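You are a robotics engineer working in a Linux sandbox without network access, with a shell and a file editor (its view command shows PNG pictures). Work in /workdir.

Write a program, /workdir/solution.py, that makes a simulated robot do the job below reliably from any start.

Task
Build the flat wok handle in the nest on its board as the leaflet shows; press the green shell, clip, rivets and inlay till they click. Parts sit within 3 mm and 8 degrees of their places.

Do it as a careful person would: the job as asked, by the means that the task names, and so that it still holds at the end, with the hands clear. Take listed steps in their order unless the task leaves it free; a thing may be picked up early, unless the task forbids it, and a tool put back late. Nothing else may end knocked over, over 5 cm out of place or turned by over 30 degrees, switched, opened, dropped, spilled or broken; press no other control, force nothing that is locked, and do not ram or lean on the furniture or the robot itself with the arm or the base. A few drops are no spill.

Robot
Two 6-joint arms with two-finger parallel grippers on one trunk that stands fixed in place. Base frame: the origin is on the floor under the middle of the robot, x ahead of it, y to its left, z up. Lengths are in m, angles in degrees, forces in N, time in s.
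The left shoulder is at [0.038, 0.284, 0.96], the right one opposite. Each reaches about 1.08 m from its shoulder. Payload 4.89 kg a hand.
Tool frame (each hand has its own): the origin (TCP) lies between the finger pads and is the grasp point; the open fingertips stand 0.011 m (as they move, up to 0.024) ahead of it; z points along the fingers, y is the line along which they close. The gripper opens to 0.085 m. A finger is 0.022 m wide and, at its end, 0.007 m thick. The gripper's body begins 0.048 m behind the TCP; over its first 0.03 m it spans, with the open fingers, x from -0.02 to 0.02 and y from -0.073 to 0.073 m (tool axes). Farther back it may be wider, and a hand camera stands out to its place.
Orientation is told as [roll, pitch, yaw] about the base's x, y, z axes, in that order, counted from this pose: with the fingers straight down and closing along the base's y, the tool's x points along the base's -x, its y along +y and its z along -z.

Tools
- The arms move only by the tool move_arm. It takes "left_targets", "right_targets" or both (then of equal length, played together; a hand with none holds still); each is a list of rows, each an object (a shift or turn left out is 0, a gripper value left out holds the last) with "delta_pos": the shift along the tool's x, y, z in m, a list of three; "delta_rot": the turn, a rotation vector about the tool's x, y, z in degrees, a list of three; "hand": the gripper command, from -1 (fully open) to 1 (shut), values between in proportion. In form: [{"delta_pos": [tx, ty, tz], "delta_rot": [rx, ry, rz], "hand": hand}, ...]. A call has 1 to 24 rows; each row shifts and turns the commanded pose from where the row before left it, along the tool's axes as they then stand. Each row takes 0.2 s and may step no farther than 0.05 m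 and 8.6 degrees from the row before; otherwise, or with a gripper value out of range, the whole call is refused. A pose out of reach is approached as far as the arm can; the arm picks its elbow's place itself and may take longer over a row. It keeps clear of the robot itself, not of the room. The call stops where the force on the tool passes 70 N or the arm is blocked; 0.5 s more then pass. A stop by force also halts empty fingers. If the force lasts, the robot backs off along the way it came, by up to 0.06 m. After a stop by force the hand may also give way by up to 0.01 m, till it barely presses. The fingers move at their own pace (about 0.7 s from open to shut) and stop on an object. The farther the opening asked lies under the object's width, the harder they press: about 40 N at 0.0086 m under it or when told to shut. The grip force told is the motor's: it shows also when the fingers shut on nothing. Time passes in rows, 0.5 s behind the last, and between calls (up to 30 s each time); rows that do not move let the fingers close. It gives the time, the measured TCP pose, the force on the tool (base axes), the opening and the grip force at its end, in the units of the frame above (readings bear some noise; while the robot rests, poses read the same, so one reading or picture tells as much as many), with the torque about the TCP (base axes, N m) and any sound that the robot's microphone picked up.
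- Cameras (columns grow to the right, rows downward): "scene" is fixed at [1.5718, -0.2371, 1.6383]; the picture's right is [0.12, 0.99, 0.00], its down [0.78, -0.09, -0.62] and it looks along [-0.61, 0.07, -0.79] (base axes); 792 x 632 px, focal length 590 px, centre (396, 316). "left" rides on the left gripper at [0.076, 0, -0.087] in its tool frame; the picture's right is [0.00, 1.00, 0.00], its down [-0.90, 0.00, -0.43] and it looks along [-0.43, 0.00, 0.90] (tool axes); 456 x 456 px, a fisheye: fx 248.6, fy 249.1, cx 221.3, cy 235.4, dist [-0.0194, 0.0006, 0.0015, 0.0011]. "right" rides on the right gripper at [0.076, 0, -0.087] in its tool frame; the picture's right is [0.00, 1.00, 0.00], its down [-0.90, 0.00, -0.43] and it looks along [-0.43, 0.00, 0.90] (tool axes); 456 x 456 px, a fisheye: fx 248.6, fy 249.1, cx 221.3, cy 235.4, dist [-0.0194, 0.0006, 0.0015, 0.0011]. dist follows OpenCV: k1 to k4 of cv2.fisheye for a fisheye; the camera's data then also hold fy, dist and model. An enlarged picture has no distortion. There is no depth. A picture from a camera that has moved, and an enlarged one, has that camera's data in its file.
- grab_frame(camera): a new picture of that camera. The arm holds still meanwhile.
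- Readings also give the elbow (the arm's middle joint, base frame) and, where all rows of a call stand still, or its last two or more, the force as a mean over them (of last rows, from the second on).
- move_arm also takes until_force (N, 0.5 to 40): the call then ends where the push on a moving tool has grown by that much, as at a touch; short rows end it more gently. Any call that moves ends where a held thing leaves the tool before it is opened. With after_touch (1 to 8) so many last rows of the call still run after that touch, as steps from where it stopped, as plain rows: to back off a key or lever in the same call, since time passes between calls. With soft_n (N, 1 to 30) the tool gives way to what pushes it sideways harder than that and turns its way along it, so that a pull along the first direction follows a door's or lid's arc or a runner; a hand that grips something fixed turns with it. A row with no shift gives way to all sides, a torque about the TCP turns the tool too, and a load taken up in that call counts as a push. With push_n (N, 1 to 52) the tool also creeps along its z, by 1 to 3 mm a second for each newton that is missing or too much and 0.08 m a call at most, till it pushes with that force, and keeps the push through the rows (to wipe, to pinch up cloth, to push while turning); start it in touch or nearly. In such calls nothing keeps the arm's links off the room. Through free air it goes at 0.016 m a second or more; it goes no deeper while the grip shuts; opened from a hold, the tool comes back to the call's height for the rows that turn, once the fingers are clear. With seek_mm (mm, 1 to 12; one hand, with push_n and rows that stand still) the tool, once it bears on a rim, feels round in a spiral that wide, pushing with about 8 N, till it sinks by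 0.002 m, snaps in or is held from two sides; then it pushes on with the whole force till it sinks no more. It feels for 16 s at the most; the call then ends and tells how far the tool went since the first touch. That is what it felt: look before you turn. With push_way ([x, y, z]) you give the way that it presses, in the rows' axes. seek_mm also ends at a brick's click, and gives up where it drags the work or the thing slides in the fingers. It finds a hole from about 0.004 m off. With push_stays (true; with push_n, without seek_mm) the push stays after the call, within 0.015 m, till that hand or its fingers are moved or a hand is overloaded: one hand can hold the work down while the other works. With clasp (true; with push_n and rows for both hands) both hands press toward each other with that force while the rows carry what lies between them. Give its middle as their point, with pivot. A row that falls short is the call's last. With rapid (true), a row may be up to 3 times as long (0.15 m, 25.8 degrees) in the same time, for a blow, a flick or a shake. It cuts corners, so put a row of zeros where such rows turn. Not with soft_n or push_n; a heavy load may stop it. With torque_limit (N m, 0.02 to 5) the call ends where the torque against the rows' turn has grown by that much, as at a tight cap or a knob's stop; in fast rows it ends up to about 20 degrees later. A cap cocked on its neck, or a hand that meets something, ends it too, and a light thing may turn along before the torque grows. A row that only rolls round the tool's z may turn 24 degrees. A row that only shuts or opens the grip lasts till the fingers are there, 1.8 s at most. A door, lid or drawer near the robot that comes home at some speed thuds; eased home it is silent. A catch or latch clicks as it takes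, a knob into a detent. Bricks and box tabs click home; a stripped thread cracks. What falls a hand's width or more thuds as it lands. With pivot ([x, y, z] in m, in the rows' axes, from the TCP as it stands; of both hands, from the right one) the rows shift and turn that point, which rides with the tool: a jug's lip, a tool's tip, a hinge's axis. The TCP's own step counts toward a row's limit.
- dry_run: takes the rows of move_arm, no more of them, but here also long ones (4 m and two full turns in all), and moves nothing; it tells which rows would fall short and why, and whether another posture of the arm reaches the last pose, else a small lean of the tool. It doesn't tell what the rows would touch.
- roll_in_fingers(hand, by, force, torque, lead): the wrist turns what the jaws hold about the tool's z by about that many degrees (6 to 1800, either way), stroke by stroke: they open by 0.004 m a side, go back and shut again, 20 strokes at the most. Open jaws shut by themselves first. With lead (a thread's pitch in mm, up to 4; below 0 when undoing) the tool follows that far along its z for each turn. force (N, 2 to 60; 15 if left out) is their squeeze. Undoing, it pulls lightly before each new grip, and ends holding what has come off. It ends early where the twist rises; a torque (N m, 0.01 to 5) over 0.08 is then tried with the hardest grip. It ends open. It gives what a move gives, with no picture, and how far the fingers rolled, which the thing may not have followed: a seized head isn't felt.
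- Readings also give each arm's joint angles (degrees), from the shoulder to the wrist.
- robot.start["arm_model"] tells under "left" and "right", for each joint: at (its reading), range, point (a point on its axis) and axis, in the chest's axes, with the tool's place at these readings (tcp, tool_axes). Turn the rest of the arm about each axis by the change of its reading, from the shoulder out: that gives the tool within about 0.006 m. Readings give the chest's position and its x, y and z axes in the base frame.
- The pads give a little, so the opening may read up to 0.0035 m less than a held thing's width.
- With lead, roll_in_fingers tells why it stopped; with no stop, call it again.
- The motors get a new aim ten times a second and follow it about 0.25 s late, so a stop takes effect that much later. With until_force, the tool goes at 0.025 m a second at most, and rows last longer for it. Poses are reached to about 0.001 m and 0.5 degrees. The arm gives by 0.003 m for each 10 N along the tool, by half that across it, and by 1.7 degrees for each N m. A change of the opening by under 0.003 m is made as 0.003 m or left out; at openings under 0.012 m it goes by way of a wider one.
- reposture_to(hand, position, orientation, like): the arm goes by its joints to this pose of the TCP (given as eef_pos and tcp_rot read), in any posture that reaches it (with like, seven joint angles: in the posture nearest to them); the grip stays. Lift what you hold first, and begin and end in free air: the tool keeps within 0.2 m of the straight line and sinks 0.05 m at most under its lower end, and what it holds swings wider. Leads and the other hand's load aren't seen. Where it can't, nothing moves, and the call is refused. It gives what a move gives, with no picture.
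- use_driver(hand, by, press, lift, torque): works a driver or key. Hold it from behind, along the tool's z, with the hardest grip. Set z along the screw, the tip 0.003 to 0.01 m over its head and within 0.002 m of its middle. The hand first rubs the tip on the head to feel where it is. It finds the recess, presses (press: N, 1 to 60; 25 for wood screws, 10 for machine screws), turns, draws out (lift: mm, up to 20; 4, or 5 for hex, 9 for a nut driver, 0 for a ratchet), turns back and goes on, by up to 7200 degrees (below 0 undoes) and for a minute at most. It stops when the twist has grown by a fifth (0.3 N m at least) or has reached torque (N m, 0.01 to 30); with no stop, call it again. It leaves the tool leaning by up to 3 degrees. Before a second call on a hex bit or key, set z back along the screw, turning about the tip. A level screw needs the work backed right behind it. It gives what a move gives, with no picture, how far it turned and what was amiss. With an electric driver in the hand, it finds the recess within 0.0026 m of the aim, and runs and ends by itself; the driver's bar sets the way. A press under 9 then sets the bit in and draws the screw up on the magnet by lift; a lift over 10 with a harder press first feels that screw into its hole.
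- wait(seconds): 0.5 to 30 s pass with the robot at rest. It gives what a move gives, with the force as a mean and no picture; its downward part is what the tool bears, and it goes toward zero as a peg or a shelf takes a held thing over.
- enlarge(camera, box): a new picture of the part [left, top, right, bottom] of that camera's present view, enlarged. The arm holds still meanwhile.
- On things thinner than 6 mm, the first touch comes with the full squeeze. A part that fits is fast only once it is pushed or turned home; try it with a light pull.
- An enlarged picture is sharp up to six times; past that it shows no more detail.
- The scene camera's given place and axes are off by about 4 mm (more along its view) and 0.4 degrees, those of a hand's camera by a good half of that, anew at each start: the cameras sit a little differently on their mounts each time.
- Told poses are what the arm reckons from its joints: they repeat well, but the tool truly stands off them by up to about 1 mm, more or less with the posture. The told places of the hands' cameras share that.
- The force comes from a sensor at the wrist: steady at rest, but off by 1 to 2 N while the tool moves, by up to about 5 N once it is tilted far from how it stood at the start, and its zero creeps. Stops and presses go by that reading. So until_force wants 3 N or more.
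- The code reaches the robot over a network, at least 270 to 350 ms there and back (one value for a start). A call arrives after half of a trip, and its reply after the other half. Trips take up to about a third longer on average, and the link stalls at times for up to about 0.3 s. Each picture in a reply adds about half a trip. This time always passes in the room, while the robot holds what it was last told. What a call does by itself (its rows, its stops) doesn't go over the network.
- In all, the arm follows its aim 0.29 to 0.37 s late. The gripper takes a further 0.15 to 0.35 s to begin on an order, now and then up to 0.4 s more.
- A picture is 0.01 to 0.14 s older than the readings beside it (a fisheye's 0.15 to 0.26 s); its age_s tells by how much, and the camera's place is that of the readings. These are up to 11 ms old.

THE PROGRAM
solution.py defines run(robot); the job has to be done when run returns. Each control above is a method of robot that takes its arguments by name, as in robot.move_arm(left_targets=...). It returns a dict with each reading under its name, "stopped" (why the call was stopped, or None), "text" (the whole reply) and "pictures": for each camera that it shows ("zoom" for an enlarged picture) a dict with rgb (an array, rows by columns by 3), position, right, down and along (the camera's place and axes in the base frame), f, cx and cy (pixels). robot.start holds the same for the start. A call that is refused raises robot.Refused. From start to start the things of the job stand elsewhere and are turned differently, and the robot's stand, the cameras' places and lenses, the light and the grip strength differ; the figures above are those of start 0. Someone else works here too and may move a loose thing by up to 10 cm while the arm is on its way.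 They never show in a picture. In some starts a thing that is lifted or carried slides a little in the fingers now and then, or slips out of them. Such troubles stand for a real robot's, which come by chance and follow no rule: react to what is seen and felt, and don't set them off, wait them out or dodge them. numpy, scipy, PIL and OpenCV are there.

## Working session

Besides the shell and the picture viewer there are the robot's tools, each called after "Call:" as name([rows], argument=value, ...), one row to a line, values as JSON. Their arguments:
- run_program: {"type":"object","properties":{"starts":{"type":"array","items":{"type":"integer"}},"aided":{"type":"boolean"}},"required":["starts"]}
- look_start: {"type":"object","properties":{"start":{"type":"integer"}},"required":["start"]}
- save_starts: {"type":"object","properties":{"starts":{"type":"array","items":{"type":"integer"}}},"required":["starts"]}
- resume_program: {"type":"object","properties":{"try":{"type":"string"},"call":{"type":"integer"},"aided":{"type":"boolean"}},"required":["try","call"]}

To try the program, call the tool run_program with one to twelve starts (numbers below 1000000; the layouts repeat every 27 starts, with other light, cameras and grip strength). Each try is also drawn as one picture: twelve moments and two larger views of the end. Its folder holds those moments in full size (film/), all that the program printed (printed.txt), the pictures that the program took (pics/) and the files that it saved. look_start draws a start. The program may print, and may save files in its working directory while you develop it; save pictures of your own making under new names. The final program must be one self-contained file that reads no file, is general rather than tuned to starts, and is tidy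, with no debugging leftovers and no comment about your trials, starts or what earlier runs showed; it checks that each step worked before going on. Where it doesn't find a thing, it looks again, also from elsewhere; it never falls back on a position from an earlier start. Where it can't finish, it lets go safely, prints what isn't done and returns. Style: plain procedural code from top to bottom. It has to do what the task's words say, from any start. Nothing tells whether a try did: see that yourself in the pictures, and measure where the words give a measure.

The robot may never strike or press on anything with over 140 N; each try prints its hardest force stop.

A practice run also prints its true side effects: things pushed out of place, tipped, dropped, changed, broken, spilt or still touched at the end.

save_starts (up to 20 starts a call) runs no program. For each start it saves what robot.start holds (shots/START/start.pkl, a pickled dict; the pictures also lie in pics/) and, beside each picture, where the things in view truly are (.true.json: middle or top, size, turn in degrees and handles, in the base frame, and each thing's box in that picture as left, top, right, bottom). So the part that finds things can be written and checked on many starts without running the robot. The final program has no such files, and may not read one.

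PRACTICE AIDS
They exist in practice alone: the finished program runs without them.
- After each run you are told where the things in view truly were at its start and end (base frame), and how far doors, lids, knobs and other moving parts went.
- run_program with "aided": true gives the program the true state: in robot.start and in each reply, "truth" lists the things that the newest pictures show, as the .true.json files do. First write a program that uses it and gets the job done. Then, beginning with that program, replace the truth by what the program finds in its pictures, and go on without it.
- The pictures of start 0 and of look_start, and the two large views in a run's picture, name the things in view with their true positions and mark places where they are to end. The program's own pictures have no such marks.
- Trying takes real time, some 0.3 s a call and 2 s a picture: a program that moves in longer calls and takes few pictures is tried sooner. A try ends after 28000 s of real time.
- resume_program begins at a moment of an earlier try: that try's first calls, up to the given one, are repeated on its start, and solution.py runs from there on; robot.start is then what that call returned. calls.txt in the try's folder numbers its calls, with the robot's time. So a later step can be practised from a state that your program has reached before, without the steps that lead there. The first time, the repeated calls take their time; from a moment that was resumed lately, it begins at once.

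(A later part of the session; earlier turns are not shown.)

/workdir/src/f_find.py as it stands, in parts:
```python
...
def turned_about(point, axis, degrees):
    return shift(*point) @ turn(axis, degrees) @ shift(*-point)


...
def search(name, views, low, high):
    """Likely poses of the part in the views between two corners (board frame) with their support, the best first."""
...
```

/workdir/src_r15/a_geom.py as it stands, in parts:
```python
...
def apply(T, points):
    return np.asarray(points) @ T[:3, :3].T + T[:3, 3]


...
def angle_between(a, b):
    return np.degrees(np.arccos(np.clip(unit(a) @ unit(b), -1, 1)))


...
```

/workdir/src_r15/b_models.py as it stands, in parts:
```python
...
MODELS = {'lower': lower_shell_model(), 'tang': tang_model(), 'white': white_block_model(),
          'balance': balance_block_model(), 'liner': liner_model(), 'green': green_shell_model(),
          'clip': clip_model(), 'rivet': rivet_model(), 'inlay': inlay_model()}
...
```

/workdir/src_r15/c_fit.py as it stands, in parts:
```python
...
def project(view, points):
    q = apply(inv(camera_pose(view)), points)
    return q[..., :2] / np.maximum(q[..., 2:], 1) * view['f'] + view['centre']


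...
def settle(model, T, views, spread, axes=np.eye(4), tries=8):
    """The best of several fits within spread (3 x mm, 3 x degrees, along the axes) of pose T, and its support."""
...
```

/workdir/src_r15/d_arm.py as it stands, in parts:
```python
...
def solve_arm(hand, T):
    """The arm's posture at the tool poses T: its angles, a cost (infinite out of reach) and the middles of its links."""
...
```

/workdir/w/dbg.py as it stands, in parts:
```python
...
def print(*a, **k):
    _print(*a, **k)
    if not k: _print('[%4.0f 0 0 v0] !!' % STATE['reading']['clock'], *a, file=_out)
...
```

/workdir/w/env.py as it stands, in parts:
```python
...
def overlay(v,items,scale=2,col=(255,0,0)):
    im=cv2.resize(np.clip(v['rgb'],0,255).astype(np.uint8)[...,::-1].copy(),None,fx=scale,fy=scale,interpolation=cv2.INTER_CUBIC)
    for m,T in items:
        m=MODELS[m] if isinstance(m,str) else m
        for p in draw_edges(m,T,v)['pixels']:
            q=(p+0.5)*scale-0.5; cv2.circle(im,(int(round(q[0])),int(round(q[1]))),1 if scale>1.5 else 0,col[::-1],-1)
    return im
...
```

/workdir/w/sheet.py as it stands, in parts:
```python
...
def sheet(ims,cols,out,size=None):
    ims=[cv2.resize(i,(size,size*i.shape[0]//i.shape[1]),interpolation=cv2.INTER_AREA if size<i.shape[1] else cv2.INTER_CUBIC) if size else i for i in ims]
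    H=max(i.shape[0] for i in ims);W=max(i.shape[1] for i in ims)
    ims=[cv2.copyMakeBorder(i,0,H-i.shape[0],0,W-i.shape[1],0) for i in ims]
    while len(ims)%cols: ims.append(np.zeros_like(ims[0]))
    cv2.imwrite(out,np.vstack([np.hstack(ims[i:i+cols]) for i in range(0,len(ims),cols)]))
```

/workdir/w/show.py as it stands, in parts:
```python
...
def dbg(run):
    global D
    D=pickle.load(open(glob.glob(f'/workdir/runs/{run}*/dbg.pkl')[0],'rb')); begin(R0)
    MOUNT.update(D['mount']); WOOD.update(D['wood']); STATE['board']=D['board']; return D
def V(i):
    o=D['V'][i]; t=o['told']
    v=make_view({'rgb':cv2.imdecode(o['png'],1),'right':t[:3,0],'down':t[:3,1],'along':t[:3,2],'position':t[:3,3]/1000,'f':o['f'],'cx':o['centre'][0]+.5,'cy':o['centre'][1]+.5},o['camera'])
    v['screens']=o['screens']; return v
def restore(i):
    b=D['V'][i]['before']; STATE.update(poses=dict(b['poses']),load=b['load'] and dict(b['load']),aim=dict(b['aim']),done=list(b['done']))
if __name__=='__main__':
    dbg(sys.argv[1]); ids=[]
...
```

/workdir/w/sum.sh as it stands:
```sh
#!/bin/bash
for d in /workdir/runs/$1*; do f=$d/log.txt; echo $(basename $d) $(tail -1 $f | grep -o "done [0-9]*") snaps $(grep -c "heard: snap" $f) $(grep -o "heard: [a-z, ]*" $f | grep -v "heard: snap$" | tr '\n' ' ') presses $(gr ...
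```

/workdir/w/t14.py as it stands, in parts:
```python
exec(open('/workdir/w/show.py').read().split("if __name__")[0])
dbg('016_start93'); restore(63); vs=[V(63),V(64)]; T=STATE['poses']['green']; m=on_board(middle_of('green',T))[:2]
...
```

Call:
run_program(starts=[104,105,107,110,118,140,201,202,203])

```text
start 104: the program ran to its end; ended at 656 s after 340 calls; force stops 0; side effects: none; picture: runs/017_start104/film.png
truly, at the start (base frame, m): bracket tang middle [0.821, -0.007, 0.772], turned -45.0 degrees; white heat block middle [0.68, 0.044, 0.765], turned 57.0 degrees; balance block middle [0.72, 0.016, 0.766], turned 51.0 degrees; brass hole liner middle [0.878, -0.035, 0.769], turned 108.0 degrees; green upper shell middle [0.948, -0.141, 0.767], turned -45.0 degrees; steel neck clip middle [0.767, -0.124, 0.764], turned 165.0 degrees; black push rivet middle [0.698, 0.123, 0.765], turned -19.0 degrees; black push rivet middle [0.58, 0.088, 0.755], turned 87.0 degrees; red grip inlay middle [0.643, -0.021, 0.771], turned -45.0 degrees; wok handle middle [0.744, 0.376, 0.759], turned -39.0 degrees; black lower shell middle [0.873, -0.216, 0.766], turned -45.0 degrees; handle parts board middle [0.817, -0.095, 0.759], turned -45.0 degrees; ring-handled wok middle [0.706, 0.587, 0.825], turned -23.0 degrees; speckled riveted wok middle [0.722, 0.577, 0.806], turned -21.0 degrees; speckled wok middle [0.947, 0.237, 0.794], turned -29.0 degrees
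truly, at the end (base frame, m): bracket tang middle [0.828, -0.172, 0.776], turned -44.0 degrees; white heat block middle [0.838, -0.18, 0.772], turned -45.0 degrees; balance block middle [0.879, -0.221, 0.77], turned -45.0 degrees; brass hole liner middle [0.921, -0.262, 0.773], turned 78.0 degrees; green upper shell middle [0.874, -0.216, 0.776], turned -45.0 degrees; steel neck clip middle [0.819, -0.162, 0.774], turned -45.0 degrees; black push rivet middle [0.847, -0.189, 0.782], turned -101.0 degrees; black push rivet middle [0.828, -0.171, 0.782], turned -33.0 degrees; red grip inlay middle [0.883, -0.225, 0.786], turned -45.0 degrees
truly, parts that move: tie rod end cap slides from 0 (shut) to 80 (open) mm: -0 at the start, -0 to -0 on the way, -0 at the end
done 9

start 105: the program ran to its end; ended at 766 s after 371 calls; force stops 0; side effects: none; picture: runs/017_start105/film.png
truly, at the start (base frame, m): bracket tang middle [0.714, 0.099, 0.772], turned -45.0 degrees; white heat block middle [0.707, 0.001, 0.765], turned 15.0 degrees; balance block middle [0.612, 0.093, 0.766], turned -155.0 degrees; brass hole liner middle [0.841, -0.111, 0.769], turned 131.0 degrees; green upper shell middle [0.892, -0.088, 0.767], turned -53.0 degrees; steel neck clip middle [0.538, 0.007, 0.755], turned 3.0 degrees; black push rivet middle [0.659, 0.134, 0.765], turned -14.0 degrees; black push rivet middle [0.773, -0.051, 0.765], turned 93.0 degrees; red grip inlay middle [0.537, 0.085, 0.771], turned -45.0 degrees; black lower shell middle [0.767, -0.11, 0.766], turned -45.0 degrees; handle parts board middle [0.711, 0.011, 0.759], turned -45.0 degrees; wok handle middle [0.638, 0.482, 0.759], turned -39.0 degrees; speckled wok middle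 [0.841, 0.343, 0.794], turned -29.0 degrees; screwdriver middle [0.823, 0.367, 0.773], turned 51.0 degrees; ring-handled wok middle [0.6, 0.693, 0.825], turned -23.0 degrees
truly, at the end (base frame, m): bracket tang middle [0.722, -0.064, 0.776], turned -45.0 degrees; white heat block middle [0.731, -0.073, 0.772], turned 135.0 degrees; balance block middle [0.771, -0.114, 0.77], turned 135.0 degrees; brass hole liner middle [0.813, -0.156, 0.773], turned 86.0 degrees; green upper shell middle [0.766, -0.11, 0.776], turned -45.0 degrees; steel neck clip middle [0.712, -0.055, 0.774], turned -47.0 degrees; black push rivet middle [0.721, -0.064, 0.782], turned -100.0 degrees; black push rivet middle [0.74, -0.083, 0.782], turned 177.0 degrees; red grip inlay middle [0.776, -0.119, 0.786], turned 135.0 degrees; wok handle middle [0.638, 0.482, 0.759], turned -39.0 degrees; ring-handled wok middle [0.6, 0.693, 0.825], turned -23.0 degrees; speckled riveted wok middle [0.616, 0.683, 0.806], turned -21.0 degrees
truly, parts that move: tie rod end cap slides from 0 (shut) to 80 (open) mm: -0 at the start, -0 to -0 on the way, -0 at the end
done 9

start 107: the program ran to its end; ended at 1176 s after 731 calls; force stops 0; side effects: none; picture: runs/017_start107/film.png
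truly, at the start (base frame, m): bracket tang middle [0.743, -0.043, 0.772], turned -109.0 degrees; white heat block middle [0.855, -0.036, 0.765], turned 20.0 degrees; balance block middle [0.556, 0.018, 0.762], turned 112.0 degrees; brass hole liner middle [1.005, -0.106, 0.76], turned 22.0 degrees; green upper shell middle [0.948, -0.141, 0.767], turned -45.0 degrees; steel neck clip middle [0.917, -0.188, 0.764], turned 71.0 degrees; black push rivet middle [0.646, 0.022, 0.765], turned 128.0 degrees; black push rivet middle [0.774, -0.179, 0.765], turned -84.0 degrees; red grip inlay middle [0.643, -0.021, 0.771], turned -45.0 degrees; wok handle middle [0.744, 0.377, 0.759], turned -39.0 degrees; speckled wok middle [0.947, 0.237, 0.794], turned -29.0 degrees; ring-handled wok middle [0.706, 0.588, 0.825], turned -23.0 degrees; speckled riveted wok middle [0.722, 0.577, 0.806], turned -21.0 degrees; screwdriver middle [0.929, 0.262, 0.773], turned 51.0 degrees; black lower shell middle [0.873, -0.215, 0.766], turned -45.0 degrees; handle parts board middle [0.817, -0.095, 0.759], turned -45.0 degrees
truly, at the end (base frame, m): bracket tang middle [0.831, -0.17, 0.776], turned -45.0 degrees; white heat block middle [0.84, -0.178, 0.772], turned -45.0 degrees; balance block middle [0.88, -0.219, 0.77], turned -46.0 degrees; brass hole liner middle [0.921, -0.262, 0.773], turned -68.0 degrees; green upper shell middle [0.875, -0.215, 0.776], turned -45.0 degrees; steel neck clip middle [0.821, -0.16, 0.774], turned -45.0 degrees; black push rivet middle [0.849, -0.19, 0.787], turned 33.0 degrees; black push rivet middle [0.83, -0.169, 0.782], turned -165.0 degrees; red grip inlay middle [0.644, -0.021, 0.771], turned -45.0 degrees
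truly, parts that move: tie rod end cap slides from 0 (shut) to 80 (open) mm: -0 at the start, -0 to -0 on the way, -0 at the end
The second rivet: it was not found.
The second rivet: it was not found.
The second rivet: it was not found.
The second rivet: it was not found.
The second rivet: it was not found.
The second rivet: it was not found.
The second rivet: it was not found.
Stopped: the second rivet could not be fitted. Not done: second rivet, red grip inlay.
done 7

start 110: the program ran to its end; ended at 870 s after 407 calls; force stops 0; side effects: none; picture: runs/017_start110/film.png
truly, at the start (base frame, m): bracket tang middle [0.817, -0.022, 0.772], turned 84.0 degrees; white heat block middle [0.61, 0.125, 0.765], turned 176.0 degrees; balance block middle [0.612, -0.06, 0.762], turned -37.0 degrees; brass hole liner middle [0.634, 0.029, 0.769], turned 91.0 degrees; green upper shell middle [0.926, -0.119, 0.767], turned -48.0 degrees; steel neck clip middle [0.687, 0.113, 0.764], turned -126.0 degrees; black push rivet middle [0.884, -0.141, 0.765], turned 170.0 degrees; black push rivet middle [0.603, 0.202, 0.755], turned 176.0 degrees; red grip inlay middle [0.573, 0.049, 0.771], turned -45.0 degrees; wok handle middle [0.673, 0.447, 0.759], turned -39.0 degrees; speckled wok middle [0.876, 0.308, 0.794], turned -29.0 degrees; handle parts board middle [0.746, -0.025, 0.759], turned -45.0 degrees; black lower shell middle [0.803, -0.145, 0.766], turned -45.0 degrees; screwdriver middle [0.859, 0.332, 0.773], turned 51.0 degrees
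truly, at the end (base frame, m): bracket tang middle [0.759, -0.102, 0.776], turned -45.0 degrees; white heat block middle [0.768, -0.111, 0.772], turned 135.0 degrees; balance block middle [0.808, -0.152, 0.77], turned -45.0 degrees; brass hole liner middle [0.85, -0.193, 0.773], turned 1.0 degrees; green upper shell middle [0.803, -0.146, 0.776], turned -45.0 degrees; steel neck clip middle [0.749, -0.092, 0.774], turned -45.0 degrees; black push rivet middle [0.776, -0.119, 0.782], turned 175.0 degrees; black push rivet middle [0.758, -0.101, 0.782], turned 138.0 degrees; red grip inlay middle [0.812, -0.155, 0.786], turned 135.0 degrees; wok handle middle [0.673, 0.447, 0.759], turned -39.0 degrees; ring-handled wok middle [0.636, 0.658, 0.825], turned -23.0 degrees; speckled riveted wok middle [0.651, 0.648, 0.806], turned -21.0 degrees
truly, parts that move: tie rod end cap slides from 0 (shut) to 80 (open) mm: -0 at the start, -0 to -0 on the way, -0 at the end
done 9

start 118: the program ran to its end; ended at 1183 s after 735 calls; force stops 0; side effects: none; picture: runs/017_start118/film.png
truly, at the start (base frame, m): bracket tang middle [0.643, -0.007, 0.772], turned -57.0 degrees; white heat block middle [0.688, 0.162, 0.765], turned -134.0 degrees; balance block middle [0.64, 0.221, 0.766], turned 34.0 degrees; brass hole liner middle [0.585, 0.031, 0.76], turned -165.0 degrees; green upper shell middle [0.825, 0.054, 0.767], turned -28.0 degrees; steel neck clip middle [0.541, 0.185, 0.764], turned 110.0 degrees; black push rivet middle [0.683, 0.241, 0.765], turned 113.0 degrees; black push rivet middle [0.709, 0.019, 0.765], turned -104.0 degrees; red grip inlay middle [0.573, 0.12, 0.771], turned -45.0 degrees; black lower shell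 middle [0.803, -0.074, 0.766], turned -45.0 degrees; wok handle middle [0.673, 0.518, 0.759], turned -39.0 degrees; handle parts board middle [0.746, 0.046, 0.759], turned -45.0 degrees; speckled wok middle [0.876, 0.378, 0.794], turned -29.0 degrees; screwdriver middle [0.859, 0.403, 0.773], turned 51.0 degrees
truly, at the end (base frame, m): bracket tang middle [0.757, -0.029, 0.776], turned -44.0 degrees; white heat block middle [0.767, -0.038, 0.772], turned 136.0 degrees; balance block middle [0.809, -0.078, 0.77], turned -44.0 degrees; brass hole liner middle [0.85, -0.119, 0.773], turned 102.0 degrees; green upper shell middle [0.803, -0.074, 0.776], turned -44.0 degrees; steel neck clip middle [0.748, -0.02, 0.774], turned -44.0 degrees; black push rivet middle [0.758, -0.03, 0.787], turned -114.0 degrees; black push rivet middle [0.705, 0.021, 0.765], turned 174.0 degrees; red grip inlay middle [0.574, 0.12, 0.771], turned -45.0 degrees; wok handle middle [0.673, 0.518, 0.759], turned -39.0 degrees
truly, parts that move: tie rod end cap slides from 0 (shut) to 80 (open) mm: -0 at the start, -0 to -0 on the way, -0 at the end
The white heat block: it is no longer where it was seen.
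The first rivet: it was not found.
The first rivet: it was not found.
The first rivet: it was not found.
The first rivet: it was not found.
The first rivet: it was not found.
The first rivet: it was not found.
The first rivet: it was not found.
Stopped: the first rivet could not be fitted. Not done: first rivet, second rivet, red grip inlay.
done 6

start 140: the program ran to its end; ended at 754 s after 382 calls; force stops 0; side effects: none; picture: runs/017_start140/film.png
truly, at the start (base frame, m): bracket tang middle [0.72, -0.001, 0.772], turned 31.0 degrees; white heat block middle [0.559, 0.019, 0.761], turned -113.0 degrees; balance block middle [0.617, 0.063, 0.765], turned 162.0 degrees; brass hole liner middle [0.907, -0.075, 0.769], turned -46.0 degrees; green upper shell middle [0.994, -0.208, 0.767], turned 125.0 degrees; steel neck clip middle [0.834, -0.079, 0.764], turned -77.0 degrees; black push rivet middle [0.896, -0.044, 0.765], turned 46.0 degrees; black push rivet middle [0.737, -0.142, 0.765], turned 82.0 degrees; red grip inlay middle [0.643, -0.021, 0.771], turned -45.0 degrees; wok handle middle [0.744, 0.377, 0.759], turned -39.0 degrees; handle parts board middle [0.817, -0.095, 0.759], turned -45.0 degrees; speckled wok middle [0.947, 0.237, 0.794], turned -29.0 degrees
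truly, at the end (base frame, m): bracket tang middle [0.83, -0.171, 0.776], turned -44.0 degrees; white heat block middle [0.84, -0.179, 0.772], turned 136.0 degrees; balance block middle [0.881, -0.22, 0.77], turned 135.0 degrees; brass hole liner middle [0.922, -0.262, 0.773], turned -153.0 degrees; green upper shell middle [0.875, -0.215, 0.776], turned -45.0 degrees; steel neck clip middle [0.821, -0.161, 0.774], turned -45.0 degrees; black push rivet middle [0.848, -0.189, 0.782], turned -87.0 degrees; black push rivet middle [0.83, -0.17, 0.782], turned 90.0 degrees; red grip inlay middle [0.885, -0.225, 0.786], turned 135.0 degrees
truly, parts that move: tie rod end cap slides from 0 (shut) to 80 (open) mm: -0 at the start, -0 to -0 on the way, -0 at the end
done 9

start 201: the program ran to its end; ended at 699 s after 349 calls; force stops 0; side effects: none; picture: runs/017_start201/film.png
truly, at the start (base frame, m): bracket tang middle [0.603, -0.076, 0.772], turned -127.0 degrees; white heat block middle [0.554, 0.077, 0.765], turned -122.0 degrees; balance block middle [0.514, 0.161, 0.766], turned -67.0 degrees; brass hole liner middle [0.594, 0.181, 0.769], turned -172.0 degrees; green upper shell middle [0.813, -0.101, 0.767], turned -32.0 degrees; steel neck clip middle [0.447, 0.03, 0.76], turned -135.0 degrees; black push rivet middle [0.634, -0.119, 0.765], turned -42.0 degrees; black push rivet middle [0.706, -0.001, 0.765], turned 55.0 degrees; red grip inlay middle [0.502, 0.05, 0.771], turned -45.0 degrees; speckled wok middle [0.805, 0.308, 0.794], turned -29.0 degrees; screwdriver middle [0.788, 0.332, 0.773], turned 51.0 degrees; handle parts board middle [0.675, -0.024, 0.759], turned -45.0 degrees; patterned rag middle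 [0.886, 0.148, 0.752], its own corners [[0.848, 0.091, 0.755], [0.827, 0.12, 0.753], [0.921, 0.202, 0.753], [0.943, 0.173, 0.755]], 41% lying open; wok handle middle [0.602, 0.447, 0.759], turned -39.0 degrees; black lower shell middle [0.732, -0.145, 0.766], turned -45.0 degrees; eye bolt middle [0.944, 0.018, 0.791], turned -45.0 degrees
truly, at the end (base frame, m): bracket tang middle [0.689, -0.102, 0.776], turned -45.0 degrees; white heat block middle [0.698, -0.111, 0.772], turned 135.0 degrees; balance block middle [0.739, -0.151, 0.77], turned 135.0 degrees; brass hole liner middle [0.781, -0.193, 0.773], turned 103.0 degrees; green upper shell middle [0.734, -0.147, 0.776], turned -45.0 degrees; steel neck clip middle [0.68, -0.092, 0.774], turned -46.0 degrees; black push rivet middle [0.689, -0.101, 0.782], turned -8.0 degrees; black push rivet middle [0.707, -0.12, 0.782], turned 72.0 degrees; red grip inlay middle [0.743, -0.156, 0.786], turned -45.0 degrees; wok handle middle [0.602, 0.447, 0.759], turned -39.0 degrees; ring-handled wok middle [0.565, 0.658, 0.825], turned -23.0 degrees; speckled riveted wok middle [0.58, 0.648, 0.806], turned -21.0 degrees
truly, parts that move: tie rod end cap slides from 0 (shut) to 80 (open) mm: -0 at the start, -0 to -0 on the way, -0 at the end
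done 9

start 202: the program ran to its end; ended at 987 s after 470 calls; force stops 0; side effects: none; picture: runs/017_start202/film.png
truly, at the start (base frame, m): bracket tang middle [0.799, -0.06, 0.772], turned -172.0 degrees; white heat block middle [0.68, 0.045, 0.765], turned 58.0 degrees; balance block middle [0.786, 0.036, 0.766], turned 78.0 degrees; brass hole liner middle [0.892, -0.048, 0.769], turned -28.0 degrees; green upper shell middle [0.953, -0.185, 0.767], turned 123.0 degrees; steel neck clip middle [0.629, 0.077, 0.762], turned 117.0 degrees; black push rivet middle [0.586, 0.001, 0.765], turned 107.0 degrees; black push rivet middle [0.975, -0.106, 0.765], turned -85.0 degrees; red grip inlay middle [0.643, -0.021, 0.771], turned -45.0 degrees; screw middle [0.807, 0.297, 0.818], turned 61.0 degrees; screw middle [0.823, 0.326, 0.818], turned 60.0 degrees; screw middle [0.82, 0.309, 0.806], turned 70.0 degrees; wok handle middle [0.744, 0.377, 0.759], turned -39.0 degrees; black lower shell middle [0.873, -0.215, 0.766], turned -45.0 degrees; handle parts board middle [0.817, -0.095, 0.759], turned -45.0 degrees
truly, at the end (base frame, m): bracket tang middle [0.829, -0.171, 0.776], turned -44.0 degrees; white heat block middle [0.838, -0.179, 0.772], turned -45.0 degrees; brass hole liner middle [0.92, -0.261, 0.773], turned -119.0 degrees; green upper shell middle [0.874, -0.215, 0.776], turned -45.0 degrees; steel neck clip middle [0.819, -0.161, 0.774], turned -45.0 degrees; black push rivet middle [0.828, -0.17, 0.782], turned -177.0 degrees; black push rivet middle [0.847, -0.188, 0.782], turned -115.0 degrees; red grip inlay middle [0.883, -0.224, 0.786], turned -45.0 degrees
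truly, parts that move: tie rod end cap slides from 0 (shut) to 80 (open) mm: -0 at the start, -0 to -0 on the way, -0 at the end
The balance block: the right hand was stopped on its way.
The steel neck clip: the right hand was stopped on its way.
The steel neck clip: the right hand was stopped on its way.
The steel neck clip: the right hand was stopped on its way.
done 9

start 203: the program ran to its end; ended at 747 s after 377 calls; force stops 0; side effects: none; picture: runs/017_start203/film.png
truly, at the start (base frame, m): bracket tang middle [0.785, 0.028, 0.772], turned -45.0 degrees; white heat block middle [0.671, 0.146, 0.765], turned -66.0 degrees; balance block middle [0.643, -0.066, 0.766], turned 145.0 degrees; brass hole liner middle [0.747, -0.066, 0.769], turned -109.0 degrees; green upper shell middle [0.912, -0.106, 0.767], turned -45.0 degrees; steel neck clip middle [0.886, -0.155, 0.764], turned 72.0 degrees; black push rivet middle [0.82, -0.1, 0.765], turned -137.0 degrees; black push rivet middle [0.747, 0.081, 0.765], turned -169.0 degrees; red grip inlay middle [0.608, 0.014, 0.771], turned -45.0 degrees; handle parts board middle [0.781, -0.06, 0.759], turned -45.0 degrees; speckled wok middle [0.911, 0.272, 0.794], turned -29.0 degrees; wok handle middle [0.708, 0.412, 0.759], turned -39.0 degrees; screwdriver middle [0.894, 0.297, 0.773], turned 51.0 degrees; black lower shell middle [0.838, -0.18, 0.766], turned -45.0 degrees; patterned rag middle [0.992, 0.112, 0.752], its own corners [[0.954, 0.055, 0.755], [0.933, 0.084, 0.753], [1.028, 0.166, 0.753], [1.049, 0.137, 0.755]], 41% lying open
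truly, at the end (base frame, m): bracket tang middle [0.794, -0.135, 0.776], turned -44.0 degrees; white heat block middle [0.803, -0.144, 0.772], turned 136.0 degrees; balance block middle [0.844, -0.183, 0.77], turned 135.0 degrees; brass hole liner middle [0.887, -0.225, 0.773], turned 29.0 degrees; green upper shell middle [0.839, -0.18, 0.776], turned -45.0 degrees; steel neck clip middle [0.785, -0.126, 0.774], turned -45.0 degrees; black push rivet middle [0.794, -0.135, 0.782], turned -45.0 degrees; black push rivet middle [0.812, -0.153, 0.782], turned -92.0 degrees; red grip inlay middle [0.849, -0.189, 0.786], turned 135.0 degrees; ring-handled wok middle [0.671, 0.623, 0.825], turned -23.0 degrees; wok handle middle [0.708, 0.412, 0.759], turned -39.0 degrees; speckled riveted wok middle [0.687, 0.612, 0.806], turned -21.0 degrees
truly, parts that move: tie rod end cap slides from 0 (shut) to 80 (open) mm: -0 at the start, -0 to -0 on the way, -0 at the end
done 9
```

```bash
cd /workdir; w/sum.sh 017; for r in 107 118; do echo == $r; grep -m1 -B22 -A2 "not found" runs/017_start$r/log.txt | grep -v "until_force" | cut -c1-230| sed -E 's/^\[ *([0-9]+) +[0-9]+ +[0-9]+ (v[0-9]+)\]/\1 \2/'; done
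```

```text
017_start104 done 9 snaps 5 presses 5 seeks 0 slid 0 lost 0 drag 0
017_start105 done 9 snaps 5 presses 5 seeks 1 slid 1 lost 0 drag 0
017_start107 done 7 snaps 3 presses 3 seeks 0 slid 0 lost 0 drag 0
017_start110 done 9 snaps 5 presses 5 seeks 1 slid 1 lost 0 drag 1
017_start118 done 6 snaps 2 presses 2 seeks 1 slid 0 lost 0 drag 0
017_start140 done 9 snaps 5 presses 5 seeks 0 slid 0 lost 0 drag 0
017_start201 done 9 snaps 5 presses 5 seeks 1 slid 1 lost 0 drag 0
017_start202 done 9 snaps 5 presses 5 seeks 0 slid 2 lost 4 drag 0
017_start203 done 9 snaps 5 presses 5 seeks 2 slid 0 lost 0 drag 0
== 107
640 v109   picked gap 11.8 seen 0.66 off (0.1 -0.6 0.0)
643 v110   load (4.1 4.6) moved (-1.4 -0.1 -0.0) (-0.0 -0.0 -0.0) 
643 v110    handle 0.58 (-0.5 -0.7) 0.08
646 v111   load (3.8 4.6) moved (-1.3 -0.1 -0.0) (-0.0 -0.0 -0.0) 
646 v111    handle 0.46 (-0.5 0.2) -0.12
650 v111   creep left 5.4 F (0.4 -0.2 1.0) gap 11.8
659 v115   whole   handle 0.55 (0.5 0.4) 0.14
659 v115    handle 0.66 (-0.0 0.1) -0.16
659 v115 confirm rivet 2 True 0.31 misfit (4.2 2.4 2.9)(-4.0 1.4 2.4)
659 v115 plan rivet 2 24 0 right cost 0.6 w 12+7.0/7.0 lean 3>0 grip (3.0 0.0 23.8)
670 v116   creep left 0.0 F (-0.1 -0.8 -0.6) gap 25.5
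673 v116   picked gap 13.3 seen 0.36 off (0.2 -0.8 -0.1)
679 v117   load (3.2 3.2) moved (-0.5 0.0 -0.0) (0.0 0.0 0.0) 
679 v117    handle 0.71 (-0.9 -0.4) -0.09
681 v118   load (3.2 3.3) moved (-0.5 0.1 -0.0) (0.0 0.0 0.0) 
681 v118    handle 0.72 (-0.2 -0.0) -0.04
686 v118   creep left 5.8 F (0.1 -1.0 0.0) gap 12.6
694 v122   whole   handle 0.49 (1.0 0.3) 0.19
694 v122    handle 0.57 (-0.3 0.0) -0.12
694 v122 confirm rivet 2 False 0.26 misfit (0.3 4.8 0.1)(0.2 -0.2 4.8)
761 v0 !! The second rivet: it was not found.
823 v0 !! The second rivet: it was not found.
840 v216 survey {'lower': '(125.7 -44.0 0.0)', 'tang': '(62.6 -43.5 4.4)', 'white': '(75.6 -44.1 13.5)', 'balance': '(133.2 -43.1 9.1)', 'liner': '(192.4 -44.0 14.2)', 'green': '(125.7 -44.0 9.0)', 'clip': '(48.9 -43.5
== 118
536 v107    handle 0.55 (0.0 -0.2) 0.04
538 v108   load (4.2 4.7) moved (-1.1 -0.1 -0.0) (-0.0 0.0 -0.0) 
538 v108    handle 0.56 (-0.1 -0.4) 0.05
542 v108   creep left 5.6 F (-0.9 -0.3 1.1) gap 12.0
551 v112   whole   handle 0.48 (0.5 0.2) -0.08
551 v112    handle 0.50 (0.0 0.0) 0.03
551 v112 confirm rivet 1 True 0.33 misfit (4.6 3.0 1.3)(-4.5 0.7 3.0)
551 v112 plan rivet 1 24 0 right cost 1.3 w 12+7.0/7.0 lean 9>10 grip (-4.5 0.0 24.8)
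564 v113   creep left 0.0 F (0.0 -0.1 -0.1) gap 26.0
566 v113   picked gap 12.0 seen 0.44 off (-1.2 0.5 -0.0)
568 v114   load (6.3 6.3) moved (-2.3 -0.1 -0.0) (-0.0 -0.0 0.0) 
568 v114    handle 0.56 (0.3 -0.5) 0.14
571 v115   load (4.7 4.5) moved (-2.1 -0.0 -0.1) (-0.0 -0.0 0.0) 
571 v115    handle 0.49 (0.0 0.2) -0.06
574 v115   creep left 6.2 F (0.4 0.1 1.6) gap 12.0
592 v115     > {'push_n': 9, 'seek_mm': 3} None ['the right tool went since the first touch: [-0.0018, -0.0015, -0.0034]'] F (-1.2 0.3 7.4)
592 v115   seek moved (-0.3 -2.3 -3.5) 
600 v119   whole   handle 0.49 (0.5 0.4) 0.62
600 v119    handle 0.49 (0.3 0.2) -0.01
600 v119 confirm rivet 1 False 0.22 misfit (3.1 1.7 0.5)(-1.1 -2.9 1.7)
665 v0 !! The first rivet: it was not found.
742 v203 confirm rivet 1 False 0.18 (252.1 230.6 -2.5) tilt 94
742 v0 !! The first rivet: it was not found.
```

```bash
cd /workdir; python w/show.py 017_start107 110,111,113,115,117,118,120 400; cp w/a.png w/b.png; python w/show.py 017_start118 107,108,110,112,113,114,115,117 400; python -c "
import cv2,numpy as np
a,b=cv2.imread('/workdir/w/b.png'),cv2.imread('/workdir/w/a.png'); cv2.imwrite('/workdir/w/a.png',np.vstack([a,b]))"
```

```text
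(no output)
```

View /workdir/w/a.png

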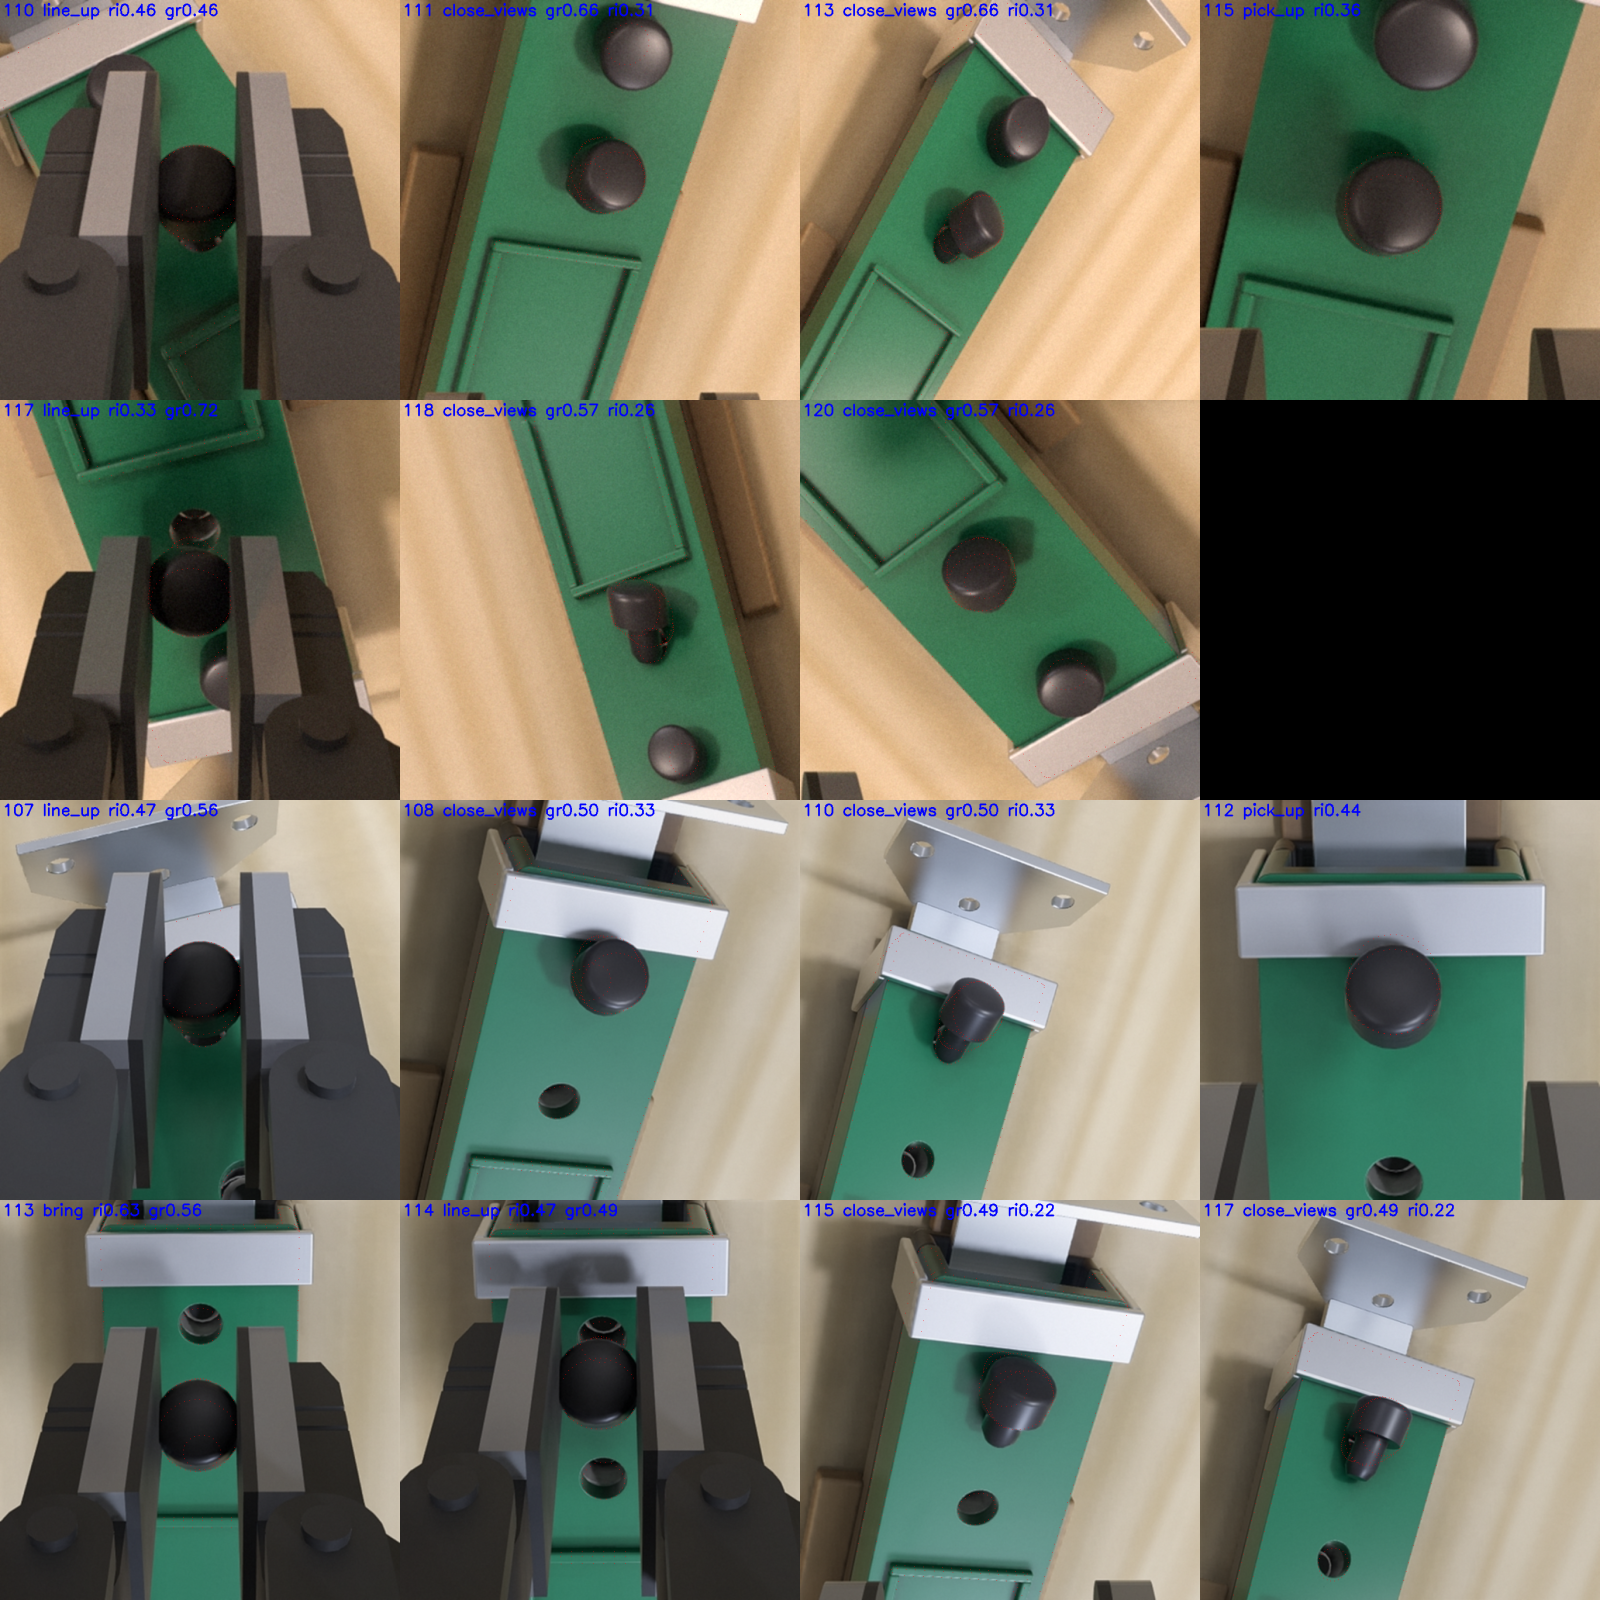

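```bash
cd /workdir; cat > w/t15.py <<'EOF'
exec(open('/workdir/w/show.py').read().split("if __name__")[0])
import re
ims=[]
for d in sorted(glob.glob('/workdir/runs/01[67]_*')):
    r=d.split('/')[-1]; dbg(r); log=open(d+'/log.txt').read().split('\n')
    for i,o in enumerate(D['V']):
        b=o['before']
        if o['by']=='line_up' and b['load']['kind']=='rivet' and D['V'][i+1]['by']!='line_up':
            restore(i); v=V(i); tool=b['aim'][o['camera']]; g=tool@b['load']['gripped']; m=MODELS['rivet']
            if angle_between(tool[:3,2],-Z)<45: continue
            left=[l for l in log if 'v%d]'%(i+1) in l and ('creep left' in l or 'seek moved' in l)]
            left=' '.join(re.search(r'left (\S+)|moved (\(.*\))',l).group(0) for l in left[:2])
            out=[]
            for a in (-16,-8,0,8):
                s=turned_about(apply(g,[0,0,3]),tool[:3,1],a)@g
                T,sc=settle(m,s,[v],(1.5,.3,1.5,.5,.3,.5),tool,tries=2)
                out.append('%.2f(%.1f %.1f)'%(sc,*((apply(T,[0,0,3])-apply(g,[0,0,3]))@tool[:3,:3])[[0,2]]))
            print(r[9:],i,'%.0f'%solve_arm(o['camera'],tool)['angles'][1],' '.join(out),left)
            if r[9:] in('107','118','100','104'):
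                im=overlay(dict(v,rgb=np.uint8(255*(v['rgb']/255)**.55)),[('rivet',g)],3); c=((project(v,g[:3,3])+.5)*3).astype(int); im=im[c[1]-260:c[1]+260,c[0]-260:c[0]+260].copy()
                cv2.putText(im,r[9:]+' '+left,(4,26),0,.7,(255,0,0),2); ims.append(im)
sheet(ims,4,'/workdir/w/a.png',400)
EOF
python w/t15.py
```

```text
100 94 43 0.39(0.0 -0.5) 0.47(-0.0 -0.4) 0.46(-0.1 -0.0) 0.37(-0.0 -0.0) left 7.7 moved (-3.4 -0.4 -5.8)
100 112 30 0.40(-0.6 -0.7) 0.47(-0.6 -0.6) 0.47(-0.5 -0.7) 0.39(-0.5 -0.4) left 7.2 moved (-0.5 0.1 -5.8)
102 94 37 0.42(0.1 -0.4) 0.46(0.0 -0.3) 0.45(-0.0 -0.0) 0.41(0.1 0.0) left 8.3 moved (-0.1 0.2 -5.9)
102 111 -39 0.41(-0.7 -0.7) 0.43(-0.7 -0.7) 0.43(-0.5 -0.4) 0.33(-0.4 -0.4) left 0.0
103 94 -40 0.42(-0.1 -0.3) 0.48(-0.0 -0.3) 0.43(0.0 -0.4) 0.42(0.1 -0.3) left 0.0
103 111 -42 0.42(-0.6 -0.8) 0.40(-0.7 -0.8) 0.41(-0.5 -0.4) 0.34(-0.4 -0.1) left 0.0
93 120 41 0.34(-0.6 -0.5) 0.43(-0.6 -0.6) 0.40(-0.6 -0.7) 0.36(-0.5 -0.5) left 0.0
93 137 41 0.38(-0.3 -0.5) 0.41(-0.4 -0.4) 0.43(-0.3 -0.4) 0.36(-0.3 -0.2) left 0.0
95 100 43 0.41(0.0 -0.2) 0.44(0.0 -0.2) 0.45(-0.0 0.1) 0.36(0.1 0.0) left 0.0
95 117 31 0.42(0.1 -0.0) 0.46(0.1 -0.1) 0.44(0.1 -0.0) 0.37(0.2 0.1) left 2.7
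96 89 40 0.41(0.3 -0.1) 0.47(0.3 0.0) 0.47(0.3 0.2) 0.40(0.4 0.1) left 2.8
96 106 -40 0.51(0.1 -0.0) 0.48(0.0 -0.2) 0.42(0.2 0.2) 0.35(0.3 0.1) left 0.0
97 92 -39 0.36(0.3 -0.1) 0.45(0.5 0.3) 0.40(0.6 0.3) 0.35(0.7 0.2) left 0.0
97 109 -41 0.45(-0.2 -0.3) 0.40(-0.3 -0.3) 0.38(0.0 0.2) 0.31(0.2 0.6) left 0.0
98 97 -47 0.48(-0.5 -0.5) 0.50(-0.5 -0.5) 0.46(-0.4 -0.7) 0.40(-0.3 -0.5) left 2.0
98 125 34 0.41(-0.2 -0.6) 0.45(-0.3 -0.4) 0.41(-0.3 -0.2) 0.36(-0.2 -0.1) left 2.2
99 93 -47 0.48(-0.3 -0.4) 0.56(-0.4 -0.4) 0.49(-0.3 -0.5) 0.44(-0.2 -0.5) left 0.0
99 110 33 0.41(0.1 -0.1) 0.50(0.1 0.0) 0.51(0.2 -0.2) 0.41(0.3 -0.1) left 9.8 moved (0.1 0.2 -5.9)
104 105 35 0.51(0.4 0.1) 0.54(0.4 0.0) 0.50(0.4 0.2) 0.42(0.5 0.1) left 2.8
105 95 39 0.40(-0.5 -0.7) 0.41(-0.6 -0.6) 0.46(-0.6 -0.2) 0.39(-0.5 -0.1) left 7.4 moved (-3.0 -0.1 -6.4)
105 112 -40 0.49(-0.1 -0.3) 0.43(-0.2 -0.3) 0.40(0.2 0.1) 0.35(0.2 0.5) left 0.0
107 93 -47 0.47(0.1 -0.4) 0.48(0.1 -0.1) 0.47(0.2 -0.2) 0.41(0.3 -0.1) left 0.0
107 110 34 0.44(-0.8 -1.1) 0.42(-0.9 -0.9) 0.39(-0.9 -0.8) 0.34(-0.8 -0.6) left 5.4
110 106 41 0.45(-0.5 -0.8) 0.46(-0.6 -0.6) 0.45(-0.6 -0.6) 0.40(-0.5 -0.4) left 0.0
110 123 -54 0.48(0.2 -0.2) 0.43(-0.0 -0.1) 0.47(0.3 0.1) 0.35(0.4 0.3) left 0.0
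118 107 37 0.40(-0.7 -1.0) 0.38(-0.7 -0.9) 0.43(-0.7 -0.7) 0.34(-0.7 -0.5) left 5.6
140 96 -47 0.44(-0.6 -0.5) 0.48(-0.6 -0.5) 0.49(-0.5 -0.6) 0.37(-0.4 -0.5) left 0.0
140 113 34 0.53(-0.0 -0.5) 0.48(-0.1 -0.4) 0.47(-0.1 -0.4) 0.41(-0.0 -0.1) left 0.0
201 89 41 0.44(-1.3 -1.2) 0.45(-1.4 -1.2) 0.44(-1.3 -1.2) 0.44(-1.3 -0.8) left 0.0
201 106 41 0.43(-1.1 -1.1) 0.41(-1.2 -0.8) 0.45(-1.2 -0.7) 0.37(-1.1 -0.8) left 11.4 moved (1.0 1.5 -6.7)
202 127 -47 0.44(0.7 0.5) 0.57(0.9 0.6) 0.51(0.8 0.5) 0.41(0.9 0.5) left 4.4
202 148 33 0.44(0.4 0.1) 0.52(0.4 -0.0) 0.50(0.4 0.2) 0.41(0.5 0.2) left 0.0
203 98 43 0.48(0.1 -0.4) 0.46(0.1 -0.5) 0.45(0.0 0.0) 0.39(0.1 0.1) left 6.1 moved (-1.3 1.6 -4.9)
203 115 32 0.45(-0.4 -0.6) 0.49(-0.4 -0.6) 0.45(-0.4 -0.5) 0.43(-0.4 -0.2) left 7.3 moved (0.4 1.1 -6.6)
```

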